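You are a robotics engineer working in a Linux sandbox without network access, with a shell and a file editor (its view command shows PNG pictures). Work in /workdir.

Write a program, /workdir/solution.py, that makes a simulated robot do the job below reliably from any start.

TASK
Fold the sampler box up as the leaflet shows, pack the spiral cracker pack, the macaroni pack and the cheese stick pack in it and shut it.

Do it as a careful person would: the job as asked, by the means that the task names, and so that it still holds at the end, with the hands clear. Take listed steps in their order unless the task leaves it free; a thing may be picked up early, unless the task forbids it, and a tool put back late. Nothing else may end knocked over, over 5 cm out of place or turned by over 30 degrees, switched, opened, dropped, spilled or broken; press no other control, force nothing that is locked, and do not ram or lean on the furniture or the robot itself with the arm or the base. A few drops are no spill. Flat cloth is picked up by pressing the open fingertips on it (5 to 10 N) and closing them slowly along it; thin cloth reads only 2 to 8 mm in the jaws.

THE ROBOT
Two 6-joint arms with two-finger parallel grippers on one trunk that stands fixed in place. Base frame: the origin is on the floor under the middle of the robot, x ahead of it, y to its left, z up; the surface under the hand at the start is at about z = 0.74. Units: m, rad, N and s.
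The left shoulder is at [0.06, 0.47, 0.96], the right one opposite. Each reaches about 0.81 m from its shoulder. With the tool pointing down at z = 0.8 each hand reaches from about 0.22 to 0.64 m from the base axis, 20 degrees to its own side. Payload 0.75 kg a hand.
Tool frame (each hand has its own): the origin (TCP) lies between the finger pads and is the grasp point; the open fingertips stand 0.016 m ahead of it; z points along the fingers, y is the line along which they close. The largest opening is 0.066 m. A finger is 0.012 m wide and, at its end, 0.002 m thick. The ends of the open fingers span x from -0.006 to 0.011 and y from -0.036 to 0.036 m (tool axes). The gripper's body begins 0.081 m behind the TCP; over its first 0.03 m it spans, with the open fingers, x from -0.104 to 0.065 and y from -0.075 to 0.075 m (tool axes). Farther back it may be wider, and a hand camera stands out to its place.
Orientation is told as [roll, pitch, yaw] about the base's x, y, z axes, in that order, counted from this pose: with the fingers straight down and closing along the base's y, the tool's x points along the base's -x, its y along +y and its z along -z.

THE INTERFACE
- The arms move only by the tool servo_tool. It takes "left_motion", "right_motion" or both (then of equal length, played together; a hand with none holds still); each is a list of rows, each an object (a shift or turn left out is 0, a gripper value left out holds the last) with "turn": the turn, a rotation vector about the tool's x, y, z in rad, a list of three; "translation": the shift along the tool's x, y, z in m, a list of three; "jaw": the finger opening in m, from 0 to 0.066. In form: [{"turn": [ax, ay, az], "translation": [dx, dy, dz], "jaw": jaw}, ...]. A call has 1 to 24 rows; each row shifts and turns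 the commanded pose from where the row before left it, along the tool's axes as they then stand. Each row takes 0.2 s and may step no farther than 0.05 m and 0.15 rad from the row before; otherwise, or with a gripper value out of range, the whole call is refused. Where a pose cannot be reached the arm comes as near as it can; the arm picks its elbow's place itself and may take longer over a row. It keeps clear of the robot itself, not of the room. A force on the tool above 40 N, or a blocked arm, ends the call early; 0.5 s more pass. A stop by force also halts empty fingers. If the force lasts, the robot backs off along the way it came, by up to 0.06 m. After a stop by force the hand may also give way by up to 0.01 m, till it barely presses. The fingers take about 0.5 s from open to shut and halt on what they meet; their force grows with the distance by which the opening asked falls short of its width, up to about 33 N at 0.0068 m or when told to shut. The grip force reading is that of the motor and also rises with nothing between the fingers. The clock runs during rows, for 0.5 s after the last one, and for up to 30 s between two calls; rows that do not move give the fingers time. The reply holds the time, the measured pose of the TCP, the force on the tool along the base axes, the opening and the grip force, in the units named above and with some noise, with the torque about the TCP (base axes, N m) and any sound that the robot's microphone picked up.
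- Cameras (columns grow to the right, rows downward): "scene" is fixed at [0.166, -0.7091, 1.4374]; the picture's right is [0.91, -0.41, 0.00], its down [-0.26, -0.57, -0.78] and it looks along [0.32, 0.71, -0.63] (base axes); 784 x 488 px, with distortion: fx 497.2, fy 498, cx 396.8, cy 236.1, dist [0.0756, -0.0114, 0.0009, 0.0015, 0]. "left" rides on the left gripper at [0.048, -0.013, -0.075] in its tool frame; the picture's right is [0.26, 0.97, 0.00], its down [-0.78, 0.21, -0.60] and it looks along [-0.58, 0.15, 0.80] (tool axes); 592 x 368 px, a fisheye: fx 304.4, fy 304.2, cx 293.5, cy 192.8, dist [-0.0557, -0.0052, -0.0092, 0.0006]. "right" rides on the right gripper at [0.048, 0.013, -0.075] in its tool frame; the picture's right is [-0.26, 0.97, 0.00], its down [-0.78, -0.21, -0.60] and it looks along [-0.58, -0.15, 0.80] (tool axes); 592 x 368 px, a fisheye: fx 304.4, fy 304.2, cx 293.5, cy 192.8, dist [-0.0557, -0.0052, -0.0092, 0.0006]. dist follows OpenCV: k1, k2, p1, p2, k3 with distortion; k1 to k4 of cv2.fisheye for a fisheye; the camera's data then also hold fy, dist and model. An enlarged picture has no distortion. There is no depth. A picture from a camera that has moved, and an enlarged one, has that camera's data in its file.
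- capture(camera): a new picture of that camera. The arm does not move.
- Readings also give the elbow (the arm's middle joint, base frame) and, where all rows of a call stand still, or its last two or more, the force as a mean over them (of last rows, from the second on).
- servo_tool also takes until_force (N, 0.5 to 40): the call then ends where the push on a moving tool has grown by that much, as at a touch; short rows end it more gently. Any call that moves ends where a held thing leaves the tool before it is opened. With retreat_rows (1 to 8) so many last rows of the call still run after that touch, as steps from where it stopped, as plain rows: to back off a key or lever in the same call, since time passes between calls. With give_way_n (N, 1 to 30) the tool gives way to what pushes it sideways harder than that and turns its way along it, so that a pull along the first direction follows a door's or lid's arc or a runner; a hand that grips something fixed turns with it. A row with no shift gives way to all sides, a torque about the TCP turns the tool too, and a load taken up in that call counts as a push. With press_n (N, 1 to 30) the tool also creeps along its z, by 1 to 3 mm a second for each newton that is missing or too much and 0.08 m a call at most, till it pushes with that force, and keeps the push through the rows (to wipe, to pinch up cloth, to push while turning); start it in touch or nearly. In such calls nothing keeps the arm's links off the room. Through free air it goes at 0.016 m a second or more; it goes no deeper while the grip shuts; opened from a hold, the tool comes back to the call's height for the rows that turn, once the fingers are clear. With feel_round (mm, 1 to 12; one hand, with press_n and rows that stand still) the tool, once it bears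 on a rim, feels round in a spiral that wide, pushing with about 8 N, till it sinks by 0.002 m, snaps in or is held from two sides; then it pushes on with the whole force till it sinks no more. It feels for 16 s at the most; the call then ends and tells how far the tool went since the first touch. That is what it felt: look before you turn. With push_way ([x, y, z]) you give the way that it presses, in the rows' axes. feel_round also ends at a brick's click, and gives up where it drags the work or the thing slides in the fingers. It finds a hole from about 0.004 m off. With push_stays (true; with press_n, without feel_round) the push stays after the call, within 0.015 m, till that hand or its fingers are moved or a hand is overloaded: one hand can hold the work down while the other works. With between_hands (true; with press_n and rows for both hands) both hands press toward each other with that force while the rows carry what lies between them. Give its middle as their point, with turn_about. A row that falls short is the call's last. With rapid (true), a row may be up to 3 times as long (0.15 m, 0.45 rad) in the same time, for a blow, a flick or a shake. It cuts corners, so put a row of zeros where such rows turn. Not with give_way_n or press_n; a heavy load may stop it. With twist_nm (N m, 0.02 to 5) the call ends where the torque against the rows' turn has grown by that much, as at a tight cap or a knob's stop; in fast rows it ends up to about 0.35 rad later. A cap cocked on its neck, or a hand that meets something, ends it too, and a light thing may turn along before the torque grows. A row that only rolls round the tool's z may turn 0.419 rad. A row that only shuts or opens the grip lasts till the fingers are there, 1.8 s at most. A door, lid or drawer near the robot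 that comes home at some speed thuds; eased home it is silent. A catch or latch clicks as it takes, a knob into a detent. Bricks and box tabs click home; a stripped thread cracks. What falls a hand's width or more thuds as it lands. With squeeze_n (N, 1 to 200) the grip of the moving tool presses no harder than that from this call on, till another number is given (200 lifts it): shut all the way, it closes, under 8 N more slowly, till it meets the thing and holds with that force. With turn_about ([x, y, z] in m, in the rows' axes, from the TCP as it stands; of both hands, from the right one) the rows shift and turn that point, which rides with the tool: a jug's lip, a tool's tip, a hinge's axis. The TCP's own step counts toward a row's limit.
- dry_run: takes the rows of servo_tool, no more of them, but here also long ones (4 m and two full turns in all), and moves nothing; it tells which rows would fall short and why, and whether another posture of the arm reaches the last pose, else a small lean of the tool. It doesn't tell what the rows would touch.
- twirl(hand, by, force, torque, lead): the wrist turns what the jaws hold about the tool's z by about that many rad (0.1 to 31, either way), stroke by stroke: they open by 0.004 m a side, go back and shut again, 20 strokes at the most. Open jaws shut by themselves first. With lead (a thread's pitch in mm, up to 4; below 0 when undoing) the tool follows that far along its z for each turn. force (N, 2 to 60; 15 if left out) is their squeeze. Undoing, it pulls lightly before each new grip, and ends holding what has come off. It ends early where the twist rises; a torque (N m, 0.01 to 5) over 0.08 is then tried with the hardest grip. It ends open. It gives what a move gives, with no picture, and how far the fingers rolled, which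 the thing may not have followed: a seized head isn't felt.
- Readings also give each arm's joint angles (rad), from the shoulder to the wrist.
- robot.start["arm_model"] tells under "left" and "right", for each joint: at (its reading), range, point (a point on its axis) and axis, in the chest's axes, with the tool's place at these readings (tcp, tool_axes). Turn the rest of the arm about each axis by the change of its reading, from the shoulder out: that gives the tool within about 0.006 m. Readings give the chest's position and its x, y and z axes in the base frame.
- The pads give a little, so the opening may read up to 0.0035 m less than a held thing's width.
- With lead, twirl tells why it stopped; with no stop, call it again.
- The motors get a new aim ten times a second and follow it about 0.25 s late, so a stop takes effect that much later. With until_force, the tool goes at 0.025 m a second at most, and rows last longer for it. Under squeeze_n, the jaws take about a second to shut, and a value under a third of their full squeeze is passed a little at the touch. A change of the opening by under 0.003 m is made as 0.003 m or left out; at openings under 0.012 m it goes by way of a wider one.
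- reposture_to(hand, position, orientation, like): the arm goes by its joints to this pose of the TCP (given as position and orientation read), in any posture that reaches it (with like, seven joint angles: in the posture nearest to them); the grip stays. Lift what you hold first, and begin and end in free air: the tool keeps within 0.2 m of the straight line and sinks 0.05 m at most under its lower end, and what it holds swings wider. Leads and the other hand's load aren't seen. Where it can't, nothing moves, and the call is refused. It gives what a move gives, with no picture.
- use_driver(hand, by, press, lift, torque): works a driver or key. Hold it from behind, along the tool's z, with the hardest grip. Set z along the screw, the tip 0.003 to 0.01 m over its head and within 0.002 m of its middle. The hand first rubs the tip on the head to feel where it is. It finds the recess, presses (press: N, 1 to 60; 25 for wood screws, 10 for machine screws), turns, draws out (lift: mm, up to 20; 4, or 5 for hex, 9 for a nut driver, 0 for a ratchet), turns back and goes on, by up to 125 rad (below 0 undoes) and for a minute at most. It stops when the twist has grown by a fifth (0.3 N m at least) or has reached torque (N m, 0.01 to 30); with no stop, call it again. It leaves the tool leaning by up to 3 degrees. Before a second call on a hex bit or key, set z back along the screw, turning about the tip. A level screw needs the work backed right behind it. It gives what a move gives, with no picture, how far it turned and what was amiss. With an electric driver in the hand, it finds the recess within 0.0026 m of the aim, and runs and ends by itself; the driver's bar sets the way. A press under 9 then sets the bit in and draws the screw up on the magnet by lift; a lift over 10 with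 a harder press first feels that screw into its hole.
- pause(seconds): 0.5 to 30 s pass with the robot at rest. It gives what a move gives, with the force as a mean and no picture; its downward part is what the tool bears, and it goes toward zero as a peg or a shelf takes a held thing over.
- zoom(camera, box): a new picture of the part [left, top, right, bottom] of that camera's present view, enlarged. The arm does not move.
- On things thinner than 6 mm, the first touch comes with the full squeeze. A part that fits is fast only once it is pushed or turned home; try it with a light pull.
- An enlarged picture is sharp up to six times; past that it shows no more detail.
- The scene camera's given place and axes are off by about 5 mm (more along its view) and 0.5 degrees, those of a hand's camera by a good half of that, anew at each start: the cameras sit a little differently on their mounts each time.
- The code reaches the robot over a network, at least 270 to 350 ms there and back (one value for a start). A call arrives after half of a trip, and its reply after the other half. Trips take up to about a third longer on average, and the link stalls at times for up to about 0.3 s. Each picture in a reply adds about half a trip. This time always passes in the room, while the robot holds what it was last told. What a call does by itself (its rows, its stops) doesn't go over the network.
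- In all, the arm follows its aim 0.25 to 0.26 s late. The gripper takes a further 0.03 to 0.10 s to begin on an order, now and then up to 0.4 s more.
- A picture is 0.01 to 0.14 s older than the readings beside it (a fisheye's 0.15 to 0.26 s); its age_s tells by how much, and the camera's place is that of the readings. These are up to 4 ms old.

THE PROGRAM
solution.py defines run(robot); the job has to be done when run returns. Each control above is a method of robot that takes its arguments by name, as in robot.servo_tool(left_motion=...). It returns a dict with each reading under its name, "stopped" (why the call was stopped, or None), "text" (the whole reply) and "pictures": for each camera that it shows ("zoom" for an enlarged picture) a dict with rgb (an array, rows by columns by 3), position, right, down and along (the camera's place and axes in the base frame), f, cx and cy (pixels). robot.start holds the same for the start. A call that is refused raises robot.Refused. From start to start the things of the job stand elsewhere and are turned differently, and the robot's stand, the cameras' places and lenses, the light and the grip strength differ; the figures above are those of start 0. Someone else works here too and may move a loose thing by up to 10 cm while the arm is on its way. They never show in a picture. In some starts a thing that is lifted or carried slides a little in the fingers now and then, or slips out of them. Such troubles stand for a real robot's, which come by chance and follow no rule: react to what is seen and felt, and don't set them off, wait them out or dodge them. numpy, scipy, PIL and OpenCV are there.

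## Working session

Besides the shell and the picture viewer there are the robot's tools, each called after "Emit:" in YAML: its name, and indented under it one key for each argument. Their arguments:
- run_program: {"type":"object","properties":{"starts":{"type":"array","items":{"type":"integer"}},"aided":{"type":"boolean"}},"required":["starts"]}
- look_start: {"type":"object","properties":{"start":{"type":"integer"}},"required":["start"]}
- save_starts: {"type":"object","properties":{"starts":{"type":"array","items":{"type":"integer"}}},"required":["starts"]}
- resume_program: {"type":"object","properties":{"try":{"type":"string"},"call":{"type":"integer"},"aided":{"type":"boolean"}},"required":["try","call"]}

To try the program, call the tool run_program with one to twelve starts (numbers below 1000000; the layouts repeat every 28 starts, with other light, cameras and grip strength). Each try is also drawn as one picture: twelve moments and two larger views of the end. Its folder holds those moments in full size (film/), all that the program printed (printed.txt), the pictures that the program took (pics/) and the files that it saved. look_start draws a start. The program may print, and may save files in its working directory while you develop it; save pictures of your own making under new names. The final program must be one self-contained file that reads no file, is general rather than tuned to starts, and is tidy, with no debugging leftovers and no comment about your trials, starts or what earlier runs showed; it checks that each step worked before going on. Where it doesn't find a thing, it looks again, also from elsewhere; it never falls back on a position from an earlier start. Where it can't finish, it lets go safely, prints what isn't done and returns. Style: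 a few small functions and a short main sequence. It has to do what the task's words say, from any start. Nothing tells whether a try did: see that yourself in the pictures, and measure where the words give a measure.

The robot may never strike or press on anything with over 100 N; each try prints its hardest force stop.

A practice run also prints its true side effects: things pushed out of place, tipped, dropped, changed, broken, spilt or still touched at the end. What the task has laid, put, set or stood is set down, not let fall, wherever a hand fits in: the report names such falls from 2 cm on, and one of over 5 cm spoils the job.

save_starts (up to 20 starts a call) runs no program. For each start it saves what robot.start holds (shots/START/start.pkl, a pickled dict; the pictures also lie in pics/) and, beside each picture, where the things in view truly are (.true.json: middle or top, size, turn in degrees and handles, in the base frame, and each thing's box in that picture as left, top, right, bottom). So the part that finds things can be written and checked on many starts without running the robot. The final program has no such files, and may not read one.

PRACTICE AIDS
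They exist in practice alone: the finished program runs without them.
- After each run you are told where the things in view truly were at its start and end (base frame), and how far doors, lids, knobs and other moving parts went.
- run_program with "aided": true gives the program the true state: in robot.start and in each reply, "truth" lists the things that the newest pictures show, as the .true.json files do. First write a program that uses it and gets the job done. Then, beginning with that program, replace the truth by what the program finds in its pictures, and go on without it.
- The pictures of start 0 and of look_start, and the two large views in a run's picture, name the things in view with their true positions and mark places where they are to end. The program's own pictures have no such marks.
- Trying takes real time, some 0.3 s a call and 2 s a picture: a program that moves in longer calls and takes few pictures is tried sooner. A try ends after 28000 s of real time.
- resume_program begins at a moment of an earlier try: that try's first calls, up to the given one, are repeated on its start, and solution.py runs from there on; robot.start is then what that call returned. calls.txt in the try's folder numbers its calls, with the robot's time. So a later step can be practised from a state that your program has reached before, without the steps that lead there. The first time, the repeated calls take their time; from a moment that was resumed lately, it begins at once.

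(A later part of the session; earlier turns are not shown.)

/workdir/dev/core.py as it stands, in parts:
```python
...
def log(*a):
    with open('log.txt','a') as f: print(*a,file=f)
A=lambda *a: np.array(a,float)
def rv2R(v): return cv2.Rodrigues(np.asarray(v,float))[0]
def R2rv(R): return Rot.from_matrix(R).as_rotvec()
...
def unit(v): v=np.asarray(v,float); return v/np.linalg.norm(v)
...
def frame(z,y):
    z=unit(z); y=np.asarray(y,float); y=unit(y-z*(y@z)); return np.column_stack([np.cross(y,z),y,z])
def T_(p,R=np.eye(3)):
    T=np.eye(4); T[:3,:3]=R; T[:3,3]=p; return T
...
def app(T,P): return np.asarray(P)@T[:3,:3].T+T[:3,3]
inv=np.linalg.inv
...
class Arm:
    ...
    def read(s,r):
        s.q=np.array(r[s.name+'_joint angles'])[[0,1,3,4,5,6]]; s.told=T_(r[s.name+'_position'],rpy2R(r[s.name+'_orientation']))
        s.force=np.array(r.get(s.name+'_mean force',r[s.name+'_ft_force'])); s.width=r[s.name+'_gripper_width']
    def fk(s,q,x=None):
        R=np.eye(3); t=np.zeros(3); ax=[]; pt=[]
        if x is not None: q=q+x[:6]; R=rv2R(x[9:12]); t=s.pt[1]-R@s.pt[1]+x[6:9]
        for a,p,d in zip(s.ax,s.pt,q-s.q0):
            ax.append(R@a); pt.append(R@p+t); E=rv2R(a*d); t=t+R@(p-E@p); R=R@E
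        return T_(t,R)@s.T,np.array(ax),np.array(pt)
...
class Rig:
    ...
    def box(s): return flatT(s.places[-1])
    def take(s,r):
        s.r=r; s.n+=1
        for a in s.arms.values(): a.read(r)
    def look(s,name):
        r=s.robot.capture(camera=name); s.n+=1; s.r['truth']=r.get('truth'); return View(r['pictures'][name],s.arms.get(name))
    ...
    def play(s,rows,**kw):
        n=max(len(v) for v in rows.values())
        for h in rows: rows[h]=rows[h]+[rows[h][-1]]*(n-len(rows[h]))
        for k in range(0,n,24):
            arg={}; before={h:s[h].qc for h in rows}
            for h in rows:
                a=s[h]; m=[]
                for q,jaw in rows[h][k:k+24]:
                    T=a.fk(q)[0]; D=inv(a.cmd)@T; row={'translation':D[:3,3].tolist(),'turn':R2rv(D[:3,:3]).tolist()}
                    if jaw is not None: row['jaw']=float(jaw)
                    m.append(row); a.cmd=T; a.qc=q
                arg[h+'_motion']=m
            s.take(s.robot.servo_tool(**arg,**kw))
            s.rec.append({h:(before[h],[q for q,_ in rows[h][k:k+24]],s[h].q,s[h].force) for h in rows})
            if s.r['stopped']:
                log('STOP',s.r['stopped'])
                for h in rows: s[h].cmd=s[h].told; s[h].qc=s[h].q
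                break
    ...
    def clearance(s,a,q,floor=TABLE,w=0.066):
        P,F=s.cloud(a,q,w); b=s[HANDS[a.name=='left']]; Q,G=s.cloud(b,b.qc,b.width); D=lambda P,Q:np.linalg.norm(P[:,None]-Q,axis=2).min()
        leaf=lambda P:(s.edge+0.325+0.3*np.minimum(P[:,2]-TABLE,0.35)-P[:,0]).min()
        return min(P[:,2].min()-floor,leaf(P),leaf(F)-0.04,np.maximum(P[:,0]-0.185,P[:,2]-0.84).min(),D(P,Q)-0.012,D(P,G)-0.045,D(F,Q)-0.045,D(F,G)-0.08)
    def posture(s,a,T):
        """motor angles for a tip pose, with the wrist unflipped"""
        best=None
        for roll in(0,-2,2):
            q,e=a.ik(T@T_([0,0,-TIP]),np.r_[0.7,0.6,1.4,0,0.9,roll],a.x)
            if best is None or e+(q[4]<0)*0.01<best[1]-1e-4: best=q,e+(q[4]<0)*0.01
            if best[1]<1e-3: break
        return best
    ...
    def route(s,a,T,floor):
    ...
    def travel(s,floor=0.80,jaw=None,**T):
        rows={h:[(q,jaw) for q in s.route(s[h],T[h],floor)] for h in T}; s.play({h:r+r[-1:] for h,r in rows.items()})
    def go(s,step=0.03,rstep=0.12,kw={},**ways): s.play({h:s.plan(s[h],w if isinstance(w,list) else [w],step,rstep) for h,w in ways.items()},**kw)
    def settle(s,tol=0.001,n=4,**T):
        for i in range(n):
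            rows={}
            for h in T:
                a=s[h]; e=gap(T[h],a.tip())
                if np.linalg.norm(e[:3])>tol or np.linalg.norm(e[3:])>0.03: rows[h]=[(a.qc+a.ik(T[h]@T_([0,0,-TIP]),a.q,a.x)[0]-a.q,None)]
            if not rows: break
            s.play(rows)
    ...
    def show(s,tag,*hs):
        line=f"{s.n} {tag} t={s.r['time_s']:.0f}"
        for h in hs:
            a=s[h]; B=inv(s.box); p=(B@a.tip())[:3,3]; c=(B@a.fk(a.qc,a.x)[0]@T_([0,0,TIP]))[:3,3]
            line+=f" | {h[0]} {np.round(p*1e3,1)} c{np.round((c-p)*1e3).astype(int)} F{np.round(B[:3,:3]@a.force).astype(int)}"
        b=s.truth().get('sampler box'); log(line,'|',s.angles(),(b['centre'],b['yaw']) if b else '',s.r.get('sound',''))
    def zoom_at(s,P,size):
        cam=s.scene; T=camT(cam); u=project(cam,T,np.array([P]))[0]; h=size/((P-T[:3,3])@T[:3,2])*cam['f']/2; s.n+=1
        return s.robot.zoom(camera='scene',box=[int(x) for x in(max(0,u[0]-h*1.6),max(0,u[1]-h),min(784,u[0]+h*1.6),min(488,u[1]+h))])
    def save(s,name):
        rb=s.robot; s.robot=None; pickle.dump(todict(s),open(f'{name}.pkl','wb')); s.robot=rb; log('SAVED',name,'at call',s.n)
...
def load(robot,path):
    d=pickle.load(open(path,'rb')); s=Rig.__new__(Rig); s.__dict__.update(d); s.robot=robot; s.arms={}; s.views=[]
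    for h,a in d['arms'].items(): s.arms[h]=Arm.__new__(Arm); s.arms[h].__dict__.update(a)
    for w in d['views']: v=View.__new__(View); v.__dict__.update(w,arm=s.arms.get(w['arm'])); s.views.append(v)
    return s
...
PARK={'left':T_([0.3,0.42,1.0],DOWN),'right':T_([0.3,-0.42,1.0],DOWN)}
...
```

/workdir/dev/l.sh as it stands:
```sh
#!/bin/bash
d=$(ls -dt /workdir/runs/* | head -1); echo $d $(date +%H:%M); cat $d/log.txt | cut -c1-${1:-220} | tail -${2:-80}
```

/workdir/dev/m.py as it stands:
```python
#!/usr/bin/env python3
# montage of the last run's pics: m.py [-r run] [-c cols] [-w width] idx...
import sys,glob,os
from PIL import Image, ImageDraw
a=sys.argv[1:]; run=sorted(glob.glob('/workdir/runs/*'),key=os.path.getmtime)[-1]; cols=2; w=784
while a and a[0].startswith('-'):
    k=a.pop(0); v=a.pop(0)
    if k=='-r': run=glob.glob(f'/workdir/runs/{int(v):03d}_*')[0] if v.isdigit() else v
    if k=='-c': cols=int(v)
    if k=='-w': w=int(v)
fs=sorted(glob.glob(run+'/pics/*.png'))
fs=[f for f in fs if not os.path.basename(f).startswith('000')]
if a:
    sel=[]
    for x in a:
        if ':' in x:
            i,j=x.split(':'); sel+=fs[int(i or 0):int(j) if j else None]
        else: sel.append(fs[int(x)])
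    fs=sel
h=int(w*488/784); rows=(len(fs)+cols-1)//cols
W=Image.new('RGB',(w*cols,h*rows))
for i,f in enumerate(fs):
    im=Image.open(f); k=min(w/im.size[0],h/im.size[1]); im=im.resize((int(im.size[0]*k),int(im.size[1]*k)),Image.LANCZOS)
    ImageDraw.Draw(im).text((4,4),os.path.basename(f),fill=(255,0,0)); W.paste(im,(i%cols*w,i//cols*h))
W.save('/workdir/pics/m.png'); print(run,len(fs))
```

Emit:
run_program:
  starts: [13]
  aided: true

```text
start 13: the program ran to its end; ended at 79 s after 37 calls; force stops 0; side effects: none; picture: runs/009_start13/film.png
truly, at the start (base frame, m): sampler box middle [0.411, 0.001, 0.741], turned -179.0 degrees; spiral cracker pack middle [0.624, 0.186, 0.754], turned 34.0 degrees; sampler box inside top [0.411, -0.001, 0.743], turned -179.0 degrees; macaroni pack middle [0.476, 0.299, 0.754], turned 73.0 degrees; cheese stick pack middle [0.37, -0.385, 0.754], turned -119.0 degrees; sampler box right back ear middle [0.301, -0.107, 0.741], turned to 0.0 degrees (shut 90.0, open 0.0); sampler box back wall middle [0.413, -0.106, 0.741], turned to -0.0 degrees (shut 90.0, open 0.0); sampler box right side middle [0.299, -0.001, 0.741], turned to 0.0 degrees (shut 90.0, open 0.0); sampler box right lid wing middle [0.312, -0.213, 0.741], turned to 0.0 degrees (shut 90.0, open 0.0); sampler box lid middle [0.414, -0.208, 0.741], turned to 0.0 degrees (shut 90.0, open 0.0); sampler box right front ear middle [0.298, 0.107, 0.741], turned to -0.0 degrees (shut 90.0, open 0.0); sampler box inner wall middle [0.409, 0.166, 0.741], turned to -0.0 degrees (shut 90.0, open 0.0); sampler box wall top middle [0.409, 0.137, 0.741], turned to -0.0 degrees (shut 90.0, open 0.0); sampler box front wall middle [0.41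, 0.108, 0.741], turned to -0.0 degrees (shut 90.0, open 0.0); sampler box left back ear middle [0.525, -0.104, 0.741], turned to 0.0 degrees (shut 90.0, open 0.0); sampler box leaflet middle [0.641, -0.124, 0.89], turned -90.0 degrees
truly, at the end (base frame, m): sampler box middle [0.411, 0.001, 0.741], turned -179.0 degrees; spiral cracker pack middle [0.624, 0.186, 0.754], turned 34.0 degrees; sampler box inside top [0.411, -0.001, 0.743], turned -179.0 degrees; macaroni pack middle [0.476, 0.299, 0.754], turned 73.0 degrees; cheese stick pack middle [0.37, -0.385, 0.754], turned -119.0 degrees; sampler box lid flap middle [0.415, -0.306, 0.741], turned to 0.0 degrees (shut 90.0, open 0.0); sampler box inner wall middle [0.409, 0.166, 0.741], turned to -0.0 degrees (shut 90.0, open 0.0); sampler box lid middle [0.414, -0.208, 0.741], turned to 0.0 degrees (shut 90.0, open 0.0); sampler box wall top middle [0.409, 0.137, 0.741], turned to -0.0 degrees (shut 90.0, open 0.0); sampler box right lid wing middle [0.312, -0.213, 0.741], turned to 0.0 degrees (shut 90.0, open 0.0); sampler box left lid wing middle [0.516, -0.21, 0.741], turned to 0.0 degrees (shut 90.0, open 0.0); sampler box right front ear middle [0.298, 0.107, 0.741], turned to -0.0 degrees (shut 90.0, open 0.0); sampler box front wall middle [0.41, 0.108, 0.741], turned to -0.0 degrees (shut 90.0, open 0.0)
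truly, parts that move: sampler box right back ear turns from 90 (shut) to 0 (open) degrees: 0 at the start, 0 to 0 on the way, 0 at the end; sampler box back wall turns from 90 (shut) to 0 (open) degrees: -0 at the start, -0 to -0 on the way, -0 at the end; sampler box right side turns from 90 (shut) to 0 (open) degrees: 0 at the start, 0 to 0 on the way, 0 at the end; sampler box right lid wing turns from 90 (shut) to 0 (open) degrees: 0 at the start, 0 to 0 on the way, 0 at the end; sampler box lid turns from 90 (shut) to 0 (open) degrees: 0 at the start, 0 to 0 on the way, 0 at the end; sampler box right front ear turns from 90 (shut) to 0 (open) degrees: -0 at the start, -0 to -0 on the way, -0 at the end; sampler box inner wall turns from 90 (shut) to 0 (open) degrees: -0 at the start, -0 to -0 on the way, -0 at the end; sampler box wall top turns from 90 (shut) to 0 (open) degrees: -0 at the start, -0 to -0 on the way, -0 at the end
```

```bash
/workdir/dev/l.sh 700
```

```text
/workdir/runs/009_start13 16:45
TIGHT route right -0.0038992725323044874 0.012
cal 0.2560000000000001 [(np.int64(223), np.float64(0.4)), (np.int64(211), np.float64(12.5)), (np.int64(189), np.float64(6.0)), (np.int64(130), np.float64(2.8)), (np.int64(98), np.float64(7.4)), (np.int64(173), np.float64(7.3)), (np.int64(125), np.float64(21.8)), (np.int64(120), np.float64(3.2)), (np.int64(199), np.float64(9.9)), (np.int64(217), np.float64(4.5)), (np.int64(77), np.float64(2.3)), (np.int64(156), np.float64(2.0)), (np.int64(90), np.float64(1.5)), (np.int64(199), np.float64(1.6)), (np.int64(115), np.float64(2.1)), (np.int64(115), np.float64(1.1)), (np.int64(114), np.float64(2.8))] [0.4085 0.0017 0.0155] 
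 [ 10.  -1.  -0. -33.  21.  27.  -1.  -1.   1.   2.   1.  -0.   2.  -0.  -4.   1.  -3.  -0.] 
 [-19.   0.  -5.  58.  24. -57.   1.  -1.  -0.   1.   2.  -0.   1.  -1.   2.   2.  -3.  -0.]
SAVED cal at call 37
```

```bash
cd /workdir; cat >> dev/core.py <<'E'
def lean(u=0,v=0):
    """tool z for a hand that leans by these angles (deg) toward +u, +v"""
    return unit([-np.tan(np.radians(u)),-np.tan(np.radians(v)),-1])
def at(rig,p,z,y): return rig.box@T_(np.array(p,float)/1000,frame(z,y))
U_,V_,Z_=np.eye(3)
E
cat > dev/b.sh <<'E'
#!/bin/bash
cd /workdir; cat dev/core.py "$@" > solution.py
E
chmod +x dev/b.sh; cat > dev/e1.py <<'E'
def run(robot):
    rig=load(robot,'/workdir/runs/009_start13/cal.pkl')
    zr=lean(0,-35); zl=lean(-35,15)
    H=lambda z:at(rig,(10,-45,z),zr,-U_); P=lambda u,z,v=45:at(rig,(u,v,z),zl,U_)
    rig.travel(right=H(30),floor=0.75); rig.travel(left=P(-148,30),jaw=0,floor=0.75); rig.show('pre','left','right')
    rig.go(right=H(10),left=P(-148,10)); rig.settle(right=H(10),left=P(-148,10)); rig.show('settled','left','right')
    for z in(4,0,-4):
        rig.go(right=H(z*4-6),left=P(-148,z)); rig.show('down','left','right')
    rig.save('s1')
    for u in(-142,-138,-134,-130):
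        rig.go(left=P(u,-3)); rig.show('in','left','right')
    rig.zoom_at(app(rig.box,A(-0.12,0.03,0.02)),0.15)
    arc=lambda a,r=43:P(-86.5-r*np.cos(np.radians(a)),1.5+r*np.sin(np.radians(a)))
    for a in(3,8,15,25,40,55):
        rig.go(left=arc(a),step=0.005); rig.show(f'arc{a}','left')
    rig.go(left=P(-150,50)); rig.show('off','left')
    for a in(70,90,110,130):
        rig.go(left=[arc(10,44)]+[arc(b) for b in range(20,a+1,10)],step=0.01); rig.show(f'arc{a}','left')
        rig.go(left=[arc(a-20,75),arc(30,75)]); rig.show('off','left'); rig.take(robot.pause(seconds=5)); rig.show('wait')
    rig.take(robot.pause(seconds=30)); rig.show('wait')
    rig.zoom_at(app(rig.box,A(-0.12,0.03,0.02)),0.15)
E
dev/b.sh dev/e1.py
```

```text
(no output)
```

Emit:
resume_program:
  try: "runs/009_start13"
  call: 37
  aided: true

```text
start 13: the program crashed; ended at 89 s after 4 calls; force stops 1, the hardest at 46 N; side effects: none; picture: runs/010_start13/film.png
truly, at the start (base frame, m): sampler box middle [0.411, 0.001, 0.741], turned -179.0 degrees; spiral cracker pack middle [0.624, 0.186, 0.754], turned 34.0 degrees; sampler box inside top [0.411, -0.001, 0.743], turned -179.0 degrees; macaroni pack middle [0.476, 0.299, 0.754], turned 73.0 degrees; cheese stick pack middle [0.37, -0.385, 0.754], turned -119.0 degrees; sampler box right back ear middle [0.301, -0.107, 0.741], turned to 0.0 degrees (shut 90.0, open 0.0); sampler box back wall middle [0.413, -0.106, 0.741], turned to -0.0 degrees (shut 90.0, open 0.0); sampler box right side middle [0.299, -0.001, 0.741], turned to 0.0 degrees (shut 90.0, open 0.0); sampler box right lid wing middle [0.312, -0.213, 0.741], turned to 0.0 degrees (shut 90.0, open 0.0); sampler box lid middle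 [0.414, -0.208, 0.741], turned to 0.0 degrees (shut 90.0, open 0.0); sampler box right front ear middle [0.298, 0.107, 0.741], turned to -0.0 degrees (shut 90.0, open 0.0); sampler box inner wall middle [0.409, 0.166, 0.741], turned to -0.0 degrees (shut 90.0, open 0.0); sampler box wall top middle [0.409, 0.137, 0.741], turned to -0.0 degrees (shut 90.0, open 0.0); sampler box front wall middle [0.41, 0.108, 0.741], turned to -0.0 degrees (shut 90.0, open 0.0); sampler box left back ear middle [0.525, -0.104, 0.741], turned to 0.0 degrees (shut 90.0, open 0.0); sampler box leaflet middle [0.641, -0.124, 0.89], turned -90.0 degrees
truly, at the end (base frame, m): sampler box middle [0.411, 0.001, 0.741], turned -179.0 degrees; spiral cracker pack middle [0.624, 0.186, 0.754], turned 34.0 degrees; sampler box inside top [0.411, -0.001, 0.743], turned -179.0 degrees; macaroni pack middle [0.476, 0.299, 0.754], turned 73.0 degrees; cheese stick pack middle [0.37, -0.385, 0.754], turned -119.0 degrees; sampler box right front ear middle [0.298, 0.107, 0.741], turned to -0.0 degrees (shut 90.0, open 0.0); sampler box right lid wing middle [0.312, -0.213, 0.741], turned to 0.0 degrees (shut 90.0, open 0.0); sampler box right side middle [0.299, -0.001, 0.741], turned to 0.0 degrees (shut 90.0, open 0.0); sampler box front wall middle [0.41, 0.108, 0.741], turned to -0.0 degrees (shut 90.0, open 0.0); sampler box wall top middle [0.409, 0.137, 0.741], turned to -0.0 degrees (shut 90.0, open 0.0); sampler box right back ear middle [0.301, -0.107, 0.741], turned to 0.0 degrees (shut 90.0, open 0.0); sampler box inner wall middle [0.409, 0.166, 0.741], turned to -0.0 degrees (shut 90.0, open 0.0); sampler box lid middle [0.414, -0.208, 0.741], turned to 0.0 degrees (shut 90.0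, open 0.0); sampler box lid flap middle [0.415, -0.306, 0.741], turned to 0.0 degrees (shut 90.0, open 0.0); sampler box back wall middle [0.413, -0.106, 0.741], turned to -0.0 degrees (shut 90.0, open 0.0); sampler box left front ear middle [0.522, 0.11, 0.741], turned to -0.0 degrees (shut 90.0, open 0.0)
truly, parts that move: sampler box right back ear turns from 90 (shut) to 0 (open) degrees: 0 at the start, 0 to 0 on the way, 0 at the end; sampler box back wall turns from 90 (shut) to 0 (open) degrees: -0 at the start, -0 to -0 on the way, -0 at the end; sampler box right side turns from 90 (shut) to 0 (open) degrees: 0 at the start, 0 to 0 on the way, 0 at the end; sampler box right lid wing turns from 90 (shut) to 0 (open) degrees: 0 at the start, 0 to 0 on the way, 0 at the end; sampler box lid turns from 90 (shut) to 0 (open) degrees: 0 at the start, 0 to 0 on the way, 0 at the end; sampler box right front ear turns from 90 (shut) to 0 (open) degrees: -0 at the start, -0 to -0 on the way, -0 at the end; sampler box inner wall turns from 90 (shut) to 0 (open) degrees: -0 at the start, -0 to -0 on the way, -0 at the end; sampler box wall top turns from 90 (shut) to 0 (open) degrees: -0 at the start, -0 to -0 on the way, -0 at the end
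Traceback (most recent call last):
  File "solution.py", line 331, in run
    rig.go(right=H(10),left=P(-148,10)); rig.settle(right=H(10),left=P(-148,10)); rig.show('settled','left','right')
                                         ~~~~~~~~~~^^^^^^^^^^^^^^^^^^^^^^^^^^^^^
  File "solution.py", line 273, in settle
    s.play(rows)
    ~~~~~~^^^^^^
  File "solution.py", line 224, in play
    s.take(s.robot.servo_tool(**arg,**kw))
           ~~~~~~~~~~~~~~~~~~^^^^^^^^^^^^
Refused: row 1 steps farther than a row can; nothing moved
```

```bash
/workdir/dev/l.sh
```

```text
/workdir/runs/010_start13 16:47
39 pre t=87 | l [-110.2   73.2   55.6] c[-38 -28 -26] F[-1  4  2] | r [-199.3 -223.5   -4.7] c[209 179  35] F[ 1 -2  7] |  ([0.411, 0.001, 0.741], -179.0) 
STOP stopped in row 1 (right hand): the force on the tool passed its limit at 46 N (the readings are from after the stop); the commanded pose is now the measured one
```

```bash
cd /workdir; tail -4 runs/009_start13/calls.txt; echo; tail -7 runs/010_start13/calls.txt; python3 - <<'E'
import sys; sys.path.insert(0,'dev')
from core import *
r=load(None,'runs/009_start13/cal.pkl')
print(r.r['time_s'],r.r['right_position'],r['right'].cmd[:3,3],r['right'].qc,r['right'].q)
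print(r.r['left_position'],r['left'].cmd[:3,3],r['left'].qc,r['left'].q)
zr=lean(0,-35); T=at(r,(10,-45,30),zr,-U_); a=r['right']; print(r.posture(a,T))
for q in r.route(a,T,0.75): print(q,a.fk(q)[0][:3,3],round(r.clearance(a,q),3))
E
```

```text
34 72.5 s capture
35 74.6 s servo_tool
36 74.9 s capture
37 78.8 s servo_tool

34 72.5 s capture
35 74.6 s servo_tool
36 74.9 s capture
37 78.8 s servo_tool
38 83.1 s servo_tool
39 87.4 s servo_tool
40 88.7 s servo_tool
78.8 [0.4171, -0.5258, 0.9905] [ 0.3039 -0.4245  1.0156] [ 0.2328 -0.3695  2.0948 -0.0598  1.396   0.2705] [-0.115 -0.021  1.836 -0.075  1.244 -0.97 ]
[0.3023, 0.415, 1.0138] [0.3035 0.4169 1.0152] [ 0.1861 -0.3647  2.0917  0.0361  1.3944  0.1666] [ 0.183 -0.367  2.1    0.051  1.389  0.154]
(array([ 0.721 ,  0.7301,  1.5581,  0.7977,  0.5997, -1.4823]), np.float64(1.888920286174417e-07))
[ 0.2615 -0.3048  2.0632 -0.0094  1.3492  0.1674] [ 0.3198 -0.4026  1.0083] 0.151
[ 0.2902 -0.2401  2.0317  0.0411  1.3024  0.0643] [ 0.3346 -0.3799  1.0003] 0.149
[ 0.319  -0.1754  2.0001  0.0915  1.2555 -0.0388] [ 0.3482 -0.3567  0.9917] 0.143
[ 0.3477 -0.1108  1.9685  0.142   1.2087 -0.1419] [ 0.3607 -0.3331  0.9823] 0.149
[ 0.3764 -0.0461  1.937   0.1924  1.1618 -0.245 ] [ 0.372  -0.3092  0.9721] 0.153
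[ 0.4051  0.0186  1.9054  0.2428  1.115  -0.3481] [ 0.3822 -0.2851  0.9611] 0.156
[ 0.4338  0.0833  1.8738  0.2933  1.0681 -0.4512] [ 0.3911 -0.261   0.9493] 0.154
[ 0.4626  0.148   1.8423  0.3437  1.0213 -0.5544] [ 0.3988 -0.2371  0.9366] 0.152
[ 0.4913  0.2126  1.8107  0.3942  0.9745 -0.6575] [ 0.4054 -0.2134  0.923 ] 0.159
[ 0.52    0.2773  1.7791  0.4446  0.9276 -0.7606] [ 0.4107 -0.1901  0.9085] 0.148
[ 0.5487  0.342   1.7475  0.495   0.8808 -0.8637] [ 0.4148 -0.1675  0.893 ] 0.133
[ 0.5774  0.4067  1.716   0.5455  0.8339 -0.9668] [ 0.4178 -0.1455  0.8765] 0.118
[ 0.6061  0.4714  1.6844  0.5959  0.7871 -1.0699] [ 0.4195 -0.1243  0.859 ] 0.101
[ 0.6349  0.536   1.6528  0.6464  0.7403 -1.173 ] [ 0.42   -0.1042  0.8404] 0.084
[ 0.6636  0.6007  1.6213  0.6968  0.6934 -1.2761] [ 0.4194 -0.0851  0.8208] 0.066
[ 0.6923  0.6654  1.5897  0.7473  0.6466 -1.3792] [ 0.4176 -0.0673  0.8003] 0.047
[ 0.721   0.7301  1.5581  0.7977  0.5997 -1.4823] [ 0.4147 -0.051   0.7787] 0.027
```

View /workdir/runs/010_start13/film/11_89s.png

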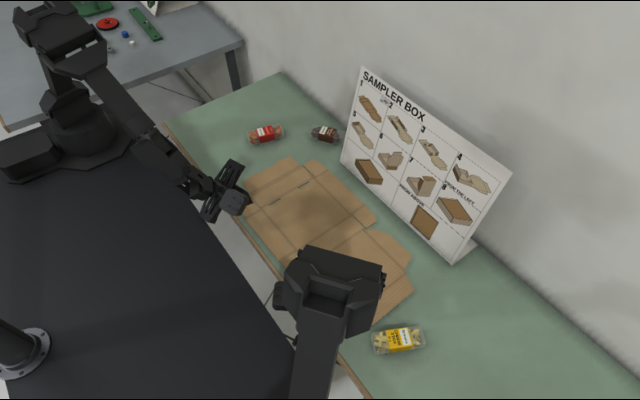

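```bash
cd /workdir; python3 - <<'E'
import sys; sys.path.insert(0,'dev')
from core import *
r=load(None,'runs/009_start13/cal.pkl')
for k,d in enumerate(r.rec):
    for h,(q0,rows,q,F) in d.items(): print(k,h[0],len(rows),np.round(rows[-1],2),np.round((rows[-1]-q)*1e3).astype(int),F, round(min(r.clearance(r[h],x) for x in rows),3))
E
cat runs/010_start13/printed.txt | head -5
```

```text
0 l 11 [ 0.2  -0.36  2.09  0.    1.42  0.2 ] [  1   3  -6 -12   4   2] [ 3.5 -1.6  2.9] 0.16
0 r 11 [ 0.21 -0.36  2.09  0.    1.42  0.21] [  5   3  -3 -12   4   8] [4.3 0.9 0.6] 0.14
1 l 14 [ 0.62  0.95  0.51  0.14  1.94 -1.06] [  4  -8  19  -4 -14  -8] [-9.4  7.6 -1.8] 0.089
2 l 15 [ 0.71  0.14  2.16  0.88  0.62 -0.2 ] [  9 -12  11   2  -7   5] [ 5.1 -2.3 -2. ] 0.076
3 l 9 [ 1.23  0.55  1.4  -0.15  1.3   0.76] [ 4  3 -5  4 -4  0] [-2.3  7.4  0.2] 0.033
4 l 14 [0.61 0.81 1.25 0.97 1.05 1.03] [-3  1  0  9 -4 -1] [-6.8  5.   0.6] 0.038
5 l 14 [ 0.35  0.46  1.71  0.69  1.37 -0.84] [ -8 -15  11  -5  -2  -4] [ 5.4 -2.3 -2.2] 0.062
6 l 10 [0.84 1.08 0.55 0.4  1.52 0.88] [  0 -24  46   1 -29  -4] [-9.3  9.6  0.3] 0.069
7 l 11 [0.94 0.39 1.73 0.18 0.4  1.98] [  5 -19  10   9  -5  -9] [ 4.9 -4.8 -1.7] 0.087
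8 l 21 [ 0.79  0.22  1.85  0.04  1.03 -0.64] [ -5 -15   8  -3   2  -7] [ 4.1 -4.4 -1.6] 0.087
9 l 11 [ 0.19 -0.36  2.09  0.04  1.39  0.17] [ -1  -2  -1 -15   6  15] [ 3.8 -0.6  1.5] 0.098
10 r 9 [ 0.55  0.03  2.07  0.57  1.11 -0.38] [  4   9 -10  -3  -4  -2] [-3.6 -3.2 -0.1] 0.101
11 r 10 [ 0.91  0.88  0.88 -0.22  1.79 -0.45] [ 2  1  6 -7 -7 -4] [-5.7 -7.5  0. ] 0.096
12 r 7 [ 1.14  0.42  1.71 -0.33  1.    0.31] [  4 -16   7   0  -6   8] [ 3.8  6.1 -2.1] 0.042
13 r 17 [0.65 0.69 1.43 0.72 1.14 1.06] [-1  8 -5 -1 -4 10] [-4.8 -4.3  1.3] 0.045
14 r 11 [ 0.14  0.08  2.54  1.26  0.91 -0.86] [-14  -9   4 -16  -6  -1] [ 4.   0.5 -2.5] 0.05
15 r 24 [ 0.94  0.04  2.4  -0.82  0.6   0.07] [  448   438  -349 -1175  -364   536] [ 0.4 -0.1 -2.9] -0.004
16 r 1 [ 0.94  0.04  2.4  -0.82  0.6   0.07] [  448   438  -349 -1173  -364   536] [ 0.95 -0.67 -2.21] 0.043
17 r 14 [ 0.19  0.57  1.46  0.42  1.69 -0.85] [ -296   964 -1283    67   723  -387] [ 0.6 -1.6 -2.9] 0.047
18 r 12 [0.97 0.16 1.96 0.29 0.69 0.95] [ 477  559 -781  -66 -277 1412] [ 0.6 -0.4 -1.6] 0.069
19 r 11 [ 0.23 -0.37  2.09 -0.06  1.4   0.27] [ 348 -348  259   15  152 1240] [-5.   0.8 -1.6] 0.084
Traceback (most recent call last):
```

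```bash
cd /workdir
python3 - <<'E'
s=open('dev/core.py').read()
s=s.replace("s.width=r[s.name+'_gripper_width']","s.width=r[s.name+'_gripper_width']; s.torque=np.array(r[s.name+'_wrist_torque'])")
s=s.replace("s[h].q,s[h].force) for h in rows})","s[h].q,s[h].force,s[h].torque) for h in rows})\n            odd=[l for l in s.r['text'].split('\\n') if not l.startswith(('left_','right_','chest','time_s','left joints','right joints'))]\n            if odd: log('TEXT',odd)")
s=s.replace("""            if s.r['stopped']:
                log('STOP',s.r['stopped'])
""","""            if s.r['stopped'] or 'short' in s.r['text']:
""")
open('dev/core.py','w').write(s)
E
cat > dev/e1.py <<'E'
def probe(rig,h,T,d):
    a=rig[h]; U=T@T_([0,0,-TIP]); V=U.copy(); V[:3,3]+=d; rows=[]; C=a.cmd
    for W in(U,V):
        D=inv(C)@W; rows.append({'translation':D[:3,3].tolist(),'turn':R2rv(D[:3,:3]).tolist()}); C=W
    log('probe',T[:3,3],d,rig.robot.dry_run(**{h+'_motion':rows})['text']); rig.n+=1
def run(robot):
    rig=load(robot,'/workdir/runs/009_start13/cal.pkl'); a=rig['right']; a.cmd=a.told; a.qc=a.q
    rig.travel(right=PARK['right'])
    for z in(0.74,0.76,0.80,0.82,0.85):
        probe(rig,'left',T_([0.35,0.1,z],frame(-Z_,U_)),A(-0.2,0,0))
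    for z in(0.66,0.70,0.74): probe(rig,'left',T_([0.35,0.1,z],frame(-Z_,V_)),A(-0.2,0,0))
    probe(rig,'left',T_([0.12,0.1,0.95],frame(-Z_,U_)),A(0,0,-0.2))
    def P(u,z,tilt,w,v=30):   # inner finger tip at (u,v,z)
        R=frame(lean(0,10),U_); R=rv2R([0,np.radians(tilt),0])@R
        return rig.box@T_(A(u,v,z)/1000-R[:,1]*w/2,R)
    rig.travel(left=P(-79,25,-2.5,0.066),floor=0.75); rig.go(left=P(-79,10,-2.5,0.066)); rig.settle(left=P(-79,10,-2.5,0.066)); rig.show('pre','left')
    for z in(2,-4,-10,-16):
        rig.go(left=P(-79,z,-2.5,0.066)); rig.show('down','left')
    rig.look('left'); rig.save('s1')
    for w in(0.062,0.058,0.054):
        rig.go(left=[(P(-79,-16,-2.5,w),w)]*2,kw=dict(squeeze_n=8)); rig.show(f'w{w} {rig["left"].width} {rig.r["left_grasp_force"]}','left')
    rig.look('left')
    for t in(2,7,12,18):
        rig.go(left=[(P(-79,-12,t,0.054),0.054)]); rig.show(f't{t} {rig["left"].width}','left')
    rig.look('left'); rig.zoom_at(app(rig.box,A(-0.12,0.03,0.02)),0.15)
E
dev/b.sh dev/e1.py
```

```text
(no output)
```

Emit:
resume_program:
  try: "runs/009_start13"
  call: 37
  aided: true

```text
start 13: the program ran to its end; ended at 109 s after 31 calls; force stops 1, the hardest at 40 N; side effects: sampler is still touched; picture: runs/011_start13/film.png
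truly, at the start (base frame, m): sampler box middle [0.411, 0.001, 0.741], turned -179.0 degrees; spiral cracker pack middle [0.624, 0.186, 0.754], turned 34.0 degrees; sampler box inside top [0.411, -0.001, 0.743], turned -179.0 degrees; macaroni pack middle [0.476, 0.299, 0.754], turned 73.0 degrees; cheese stick pack middle [0.37, -0.385, 0.754], turned -119.0 degrees; sampler box right back ear middle [0.301, -0.107, 0.741], turned to 0.0 degrees (shut 90.0, open 0.0); sampler box back wall middle [0.413, -0.106, 0.741], turned to -0.0 degrees (shut 90.0, open 0.0); sampler box right side middle [0.299, -0.001, 0.741], turned to 0.0 degrees (shut 90.0, open 0.0); sampler box right lid wing middle [0.312, -0.213, 0.741], turned to 0.0 degrees (shut 90.0, open 0.0); sampler box lid middle [0.414, -0.208, 0.741], turned to 0.0 degrees (shut 90.0, open 0.0); sampler box right front ear middle [0.298, 0.107, 0.741], turned to -0.0 degrees (shut 90.0, open 0.0); sampler box inner wall middle [0.409, 0.166, 0.741], turned to -0.0 degrees (shut 90.0, open 0.0); sampler box wall top middle [0.409, 0.137, 0.741], turned to -0.0 degrees (shut 90.0, open 0.0); sampler box front wall middle [0.41, 0.108, 0.741], turned to -0.0 degrees (shut 90.0, open 0.0); sampler box left back ear middle [0.525, -0.104, 0.741], turned to 0.0 degrees (shut 90.0, open 0.0); sampler box leaflet middle [0.641, -0.124, 0.89], turned -90.0 degrees
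truly, at the end (base frame, m): sampler box middle [0.415, -0.005, 0.741], turned -179.0 degrees; spiral cracker pack middle [0.624, 0.186, 0.754], turned 34.0 degrees; sampler box inside top [0.415, -0.007, 0.743], turned -179.0 degrees; macaroni pack middle [0.476, 0.299, 0.754], turned 73.0 degrees; cheese stick pack middle [0.37, -0.385, 0.754], turned -119.0 degrees; sampler box right side middle [0.303, -0.007, 0.742], turned to 0.1 degrees (shut 90.0, open 0.0); sampler box right front ear middle [0.301, 0.101, 0.742], turned to 0.0 degrees (shut 90.0, open 0.0); sampler box front wall middle [0.413, 0.102, 0.742], turned to 0.0 degrees (shut 90.0, open 0.0); sampler box right back ear middle [0.305, -0.113, 0.742], turned to 0.0 degrees (shut 90.0, open 0.0); sampler box wall top middle [0.413, 0.131, 0.742], turned to -0.0 degrees (shut 90.0, open 0.0); sampler box inner wall middle [0.412, 0.16, 0.742], turned to -0.0 degrees (shut 90.0, open 0.0); sampler box back wall middle [0.417, -0.112, 0.742], turned to 0.0 degrees (shut 90.0, open 0.0); sampler box left side middle [0.527, -0.003, 0.742], turned to -0.0 degrees (shut 90.0, open 0.0); sampler box left front ear middle [0.525, 0.104, 0.742], turned to 0.0 degrees (shut 90.0, open 0.0); sampler box right lid wing middle [0.317, -0.219, 0.742], turned to 0.0 degrees (shut 90.0, open 0.0); sampler box left back ear middle [0.529, -0.11, 0.742], turned to 0.2 degrees (shut 90.0, open 0.0)
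truly, parts that move: sampler box right back ear turns from 90 (shut) to 0 (open) degrees: 0 at the start, 0 to 0 on the way, 0 at the end; sampler box back wall turns from 90 (shut) to 0 (open) degrees: -0 at the start, -0 to -0 on the way, 0 at the end; sampler box right side turns from 90 (shut) to 0 (open) degrees: 0 at the start, 0 to 8.3 on the way, 0.1 at the end; sampler box right lid wing turns from 90 (shut) to 0 (open) degrees: 0 at the start, 0 to 0 on the way, 0 at the end; sampler box lid turns from 90 (shut) to 0 (open) degrees: 0 at the start, 0 to 0 on the way, 0 at the end; sampler box right front ear turns from 90 (shut) to 0 (open) degrees: -0 at the start, -0 to -0 on the way, 0 at the end; sampler box inner wall turns from 90 (shut) to 0 (open) degrees: -0 at the start, -0 to -0 on the way, -0 at the end; sampler box wall top turns from 90 (shut) to 0 (open) degrees: -0 at the start, -0 to -0 on the way, -0 at the end
```

```bash
/workdir/dev/l.sh 300; /workdir/dev/m.py -c 2 -w 600 -4:
```

```text
/workdir/runs/011_start13 16:49
probe [0.35 0.1  0.74] [-0.2  0.   0. ] left hand would fall short: row 2 (row 2: the arm would meet the robot's body; short by 0.096 m and 0.0 rad; no clear posture reaches the last pose from here)
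probe [0.35 0.1  0.76] [-0.2  0.   0. ] left hand would fall short: row 2 (row 2: the arm would meet the robot's body; short by 0.083 m and 0.0 rad; no clear posture reaches the last pose from here)
probe [0.35 0.1  0.8 ] [-0.2  0.   0. ] left hand would fall short: row 2 (row 2: the arm would meet the robot's body; short by 0.071 m and 0.0 rad; no clear posture reaches the last pose from here)
probe [0.35 0.1  0.82] [-0.2  0.   0. ] left hand would fall short: row 2 (row 2: the arm would meet the robot's body; short by 0.062 m and 0.0 rad; no clear posture reaches the last pose from here; it does with the tool turned by [0.367, 0.367, 0.0] rad about the base axes)
probe [0.35 0.1  0.85] [-0.2  0.   0. ] every row is in reach
probe [0.35 0.1  0.66] [-0.2  0.   0. ] left hand would fall short: row 2 (row 2: the arm would meet the robot's body; short by 0.082 m and 0.0 rad; no clear posture reaches the last pose from here)
probe [0.35 0.1  0.7 ] [-0.2  0.   0. ] left hand would fall short: row 2 (row 2: the arm would meet the robot's body; short by 0.089 m and 0.0 rad; no clear posture reaches the last pose from here)
probe [0.35 0.1  0.74] [-0.2  0.   0. ] left hand would fall short: row 2 (row 2: the arm would meet the robot's body; short by 0.081 m and 0.0 rad; no clear posture reaches the last pose from here)
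probe [0.12 0.1  0.95] [ 0.   0.  -0.2] left hand would fall short: row 2 (row 2: the arm would meet the robot's body; short by 0.081 m and 0.0 rad; no clear posture reaches the last pose from here)
53 pre t=94 | l [-111.2   27.9    8.2] c[-5  0  1] F[ 2 -2 -1] |  ([0.411, 0.001, 0.741], -179.0) 
54 down t=95 | l [-111.3   28.     4.7] c[-1  2 -4] F[-1  1  2] |  ([0.411, 0.001, 0.741], -179.0) 
55 down t=96 | l [-111.4   27.7    4.3] c[ -1   2 -10] F[-2  5 11] |  ([0.411, 0.001, 0.741], -179.0) 
56 down t=97 | l [-110.7   27.6    3.7] c[ -1   2 -15] F[-6 13 22] |  ([0.411, 0.001, 0.741], -179.0) 
57 down t=98 | l [-110.9   27.5    3.7] c[ -1   3 -21] F[-9 18 30] |  ([0.411, 0.001, 0.741], -179.0) 
SAVED s1 at call 58
TEXT ['stops so far: 1, the hardest at 40 N', 'stopped in row 2 (left hand): the force on the tool passed its limit at 40 N (the readings are from after the stop); the commanded pose is now the measured one']
59 w0.062 0.0632 1.3 t=100 | l [-112.8   27.7    3.5] c[0 0 0] F[-1  1  5] |  ([0.411, 0.001, 0.741], -179.0) 
TEXT ['stops so far: 1, the hardest at 40 N']
60 w0.058 0.0585 2.8 t=102 | l [-112.    26.6    2.9] c[  4   3 -20] F[-11  20  30] |  ([0.411, 0.001, 0.741], -179.0) 
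TEXT ['stops so far: 1, the hardest at 40 N']
61 w0.054 0.0551 4.3 t=103 | l [-110.4   23.6    3.3] c[  4   6 -20] F[-10  14  27] |  ([0.412, -0.001, 0.741], -179.0) 
TEXT ['stops so far: 1, the hardest at 40 N']
63 t2 0.0546 t=104 | l [-108.3   20.     5.4] c[  2  10 -16] F[-6  6 16] | N.side=4 ([0.415, -0.005, 0.741], -179.0) 
TEXT ['stops so far: 1, the hardest at 40 N']
64 t7 0.0546 t=106 | l [-107.7   20.     8. ] c[  2  10 -17] F[-6  6 16] | N.side=8 ([0.415, -0.005, 0.741], -179.0) 
TEXT ['stops so far: 1, the hardest at 40 N']
65 t12 0.0533 t=107 | l [-106.1   19.9   10.4] c[  1  10 -17] F[-6  4 14] |  ([0.415, -0.005, 0.741], -179.0) 
TEXT ['stops so far: 1, the hardest at 40 N']
66 t18 0.053 t=108 | l [-105.6   19.9   13. ] c[  1  10 -17] F[-4  4 14] |  ([0.415, -0.005, 0.741], -179.0) Traceback (most recent call last):
  File "/workdir/dev/m.py", line 7, in <module>
    k=a.pop(0); v=a.pop(0)
                  ~~~~~^^^
IndexError: pop from empty list
```

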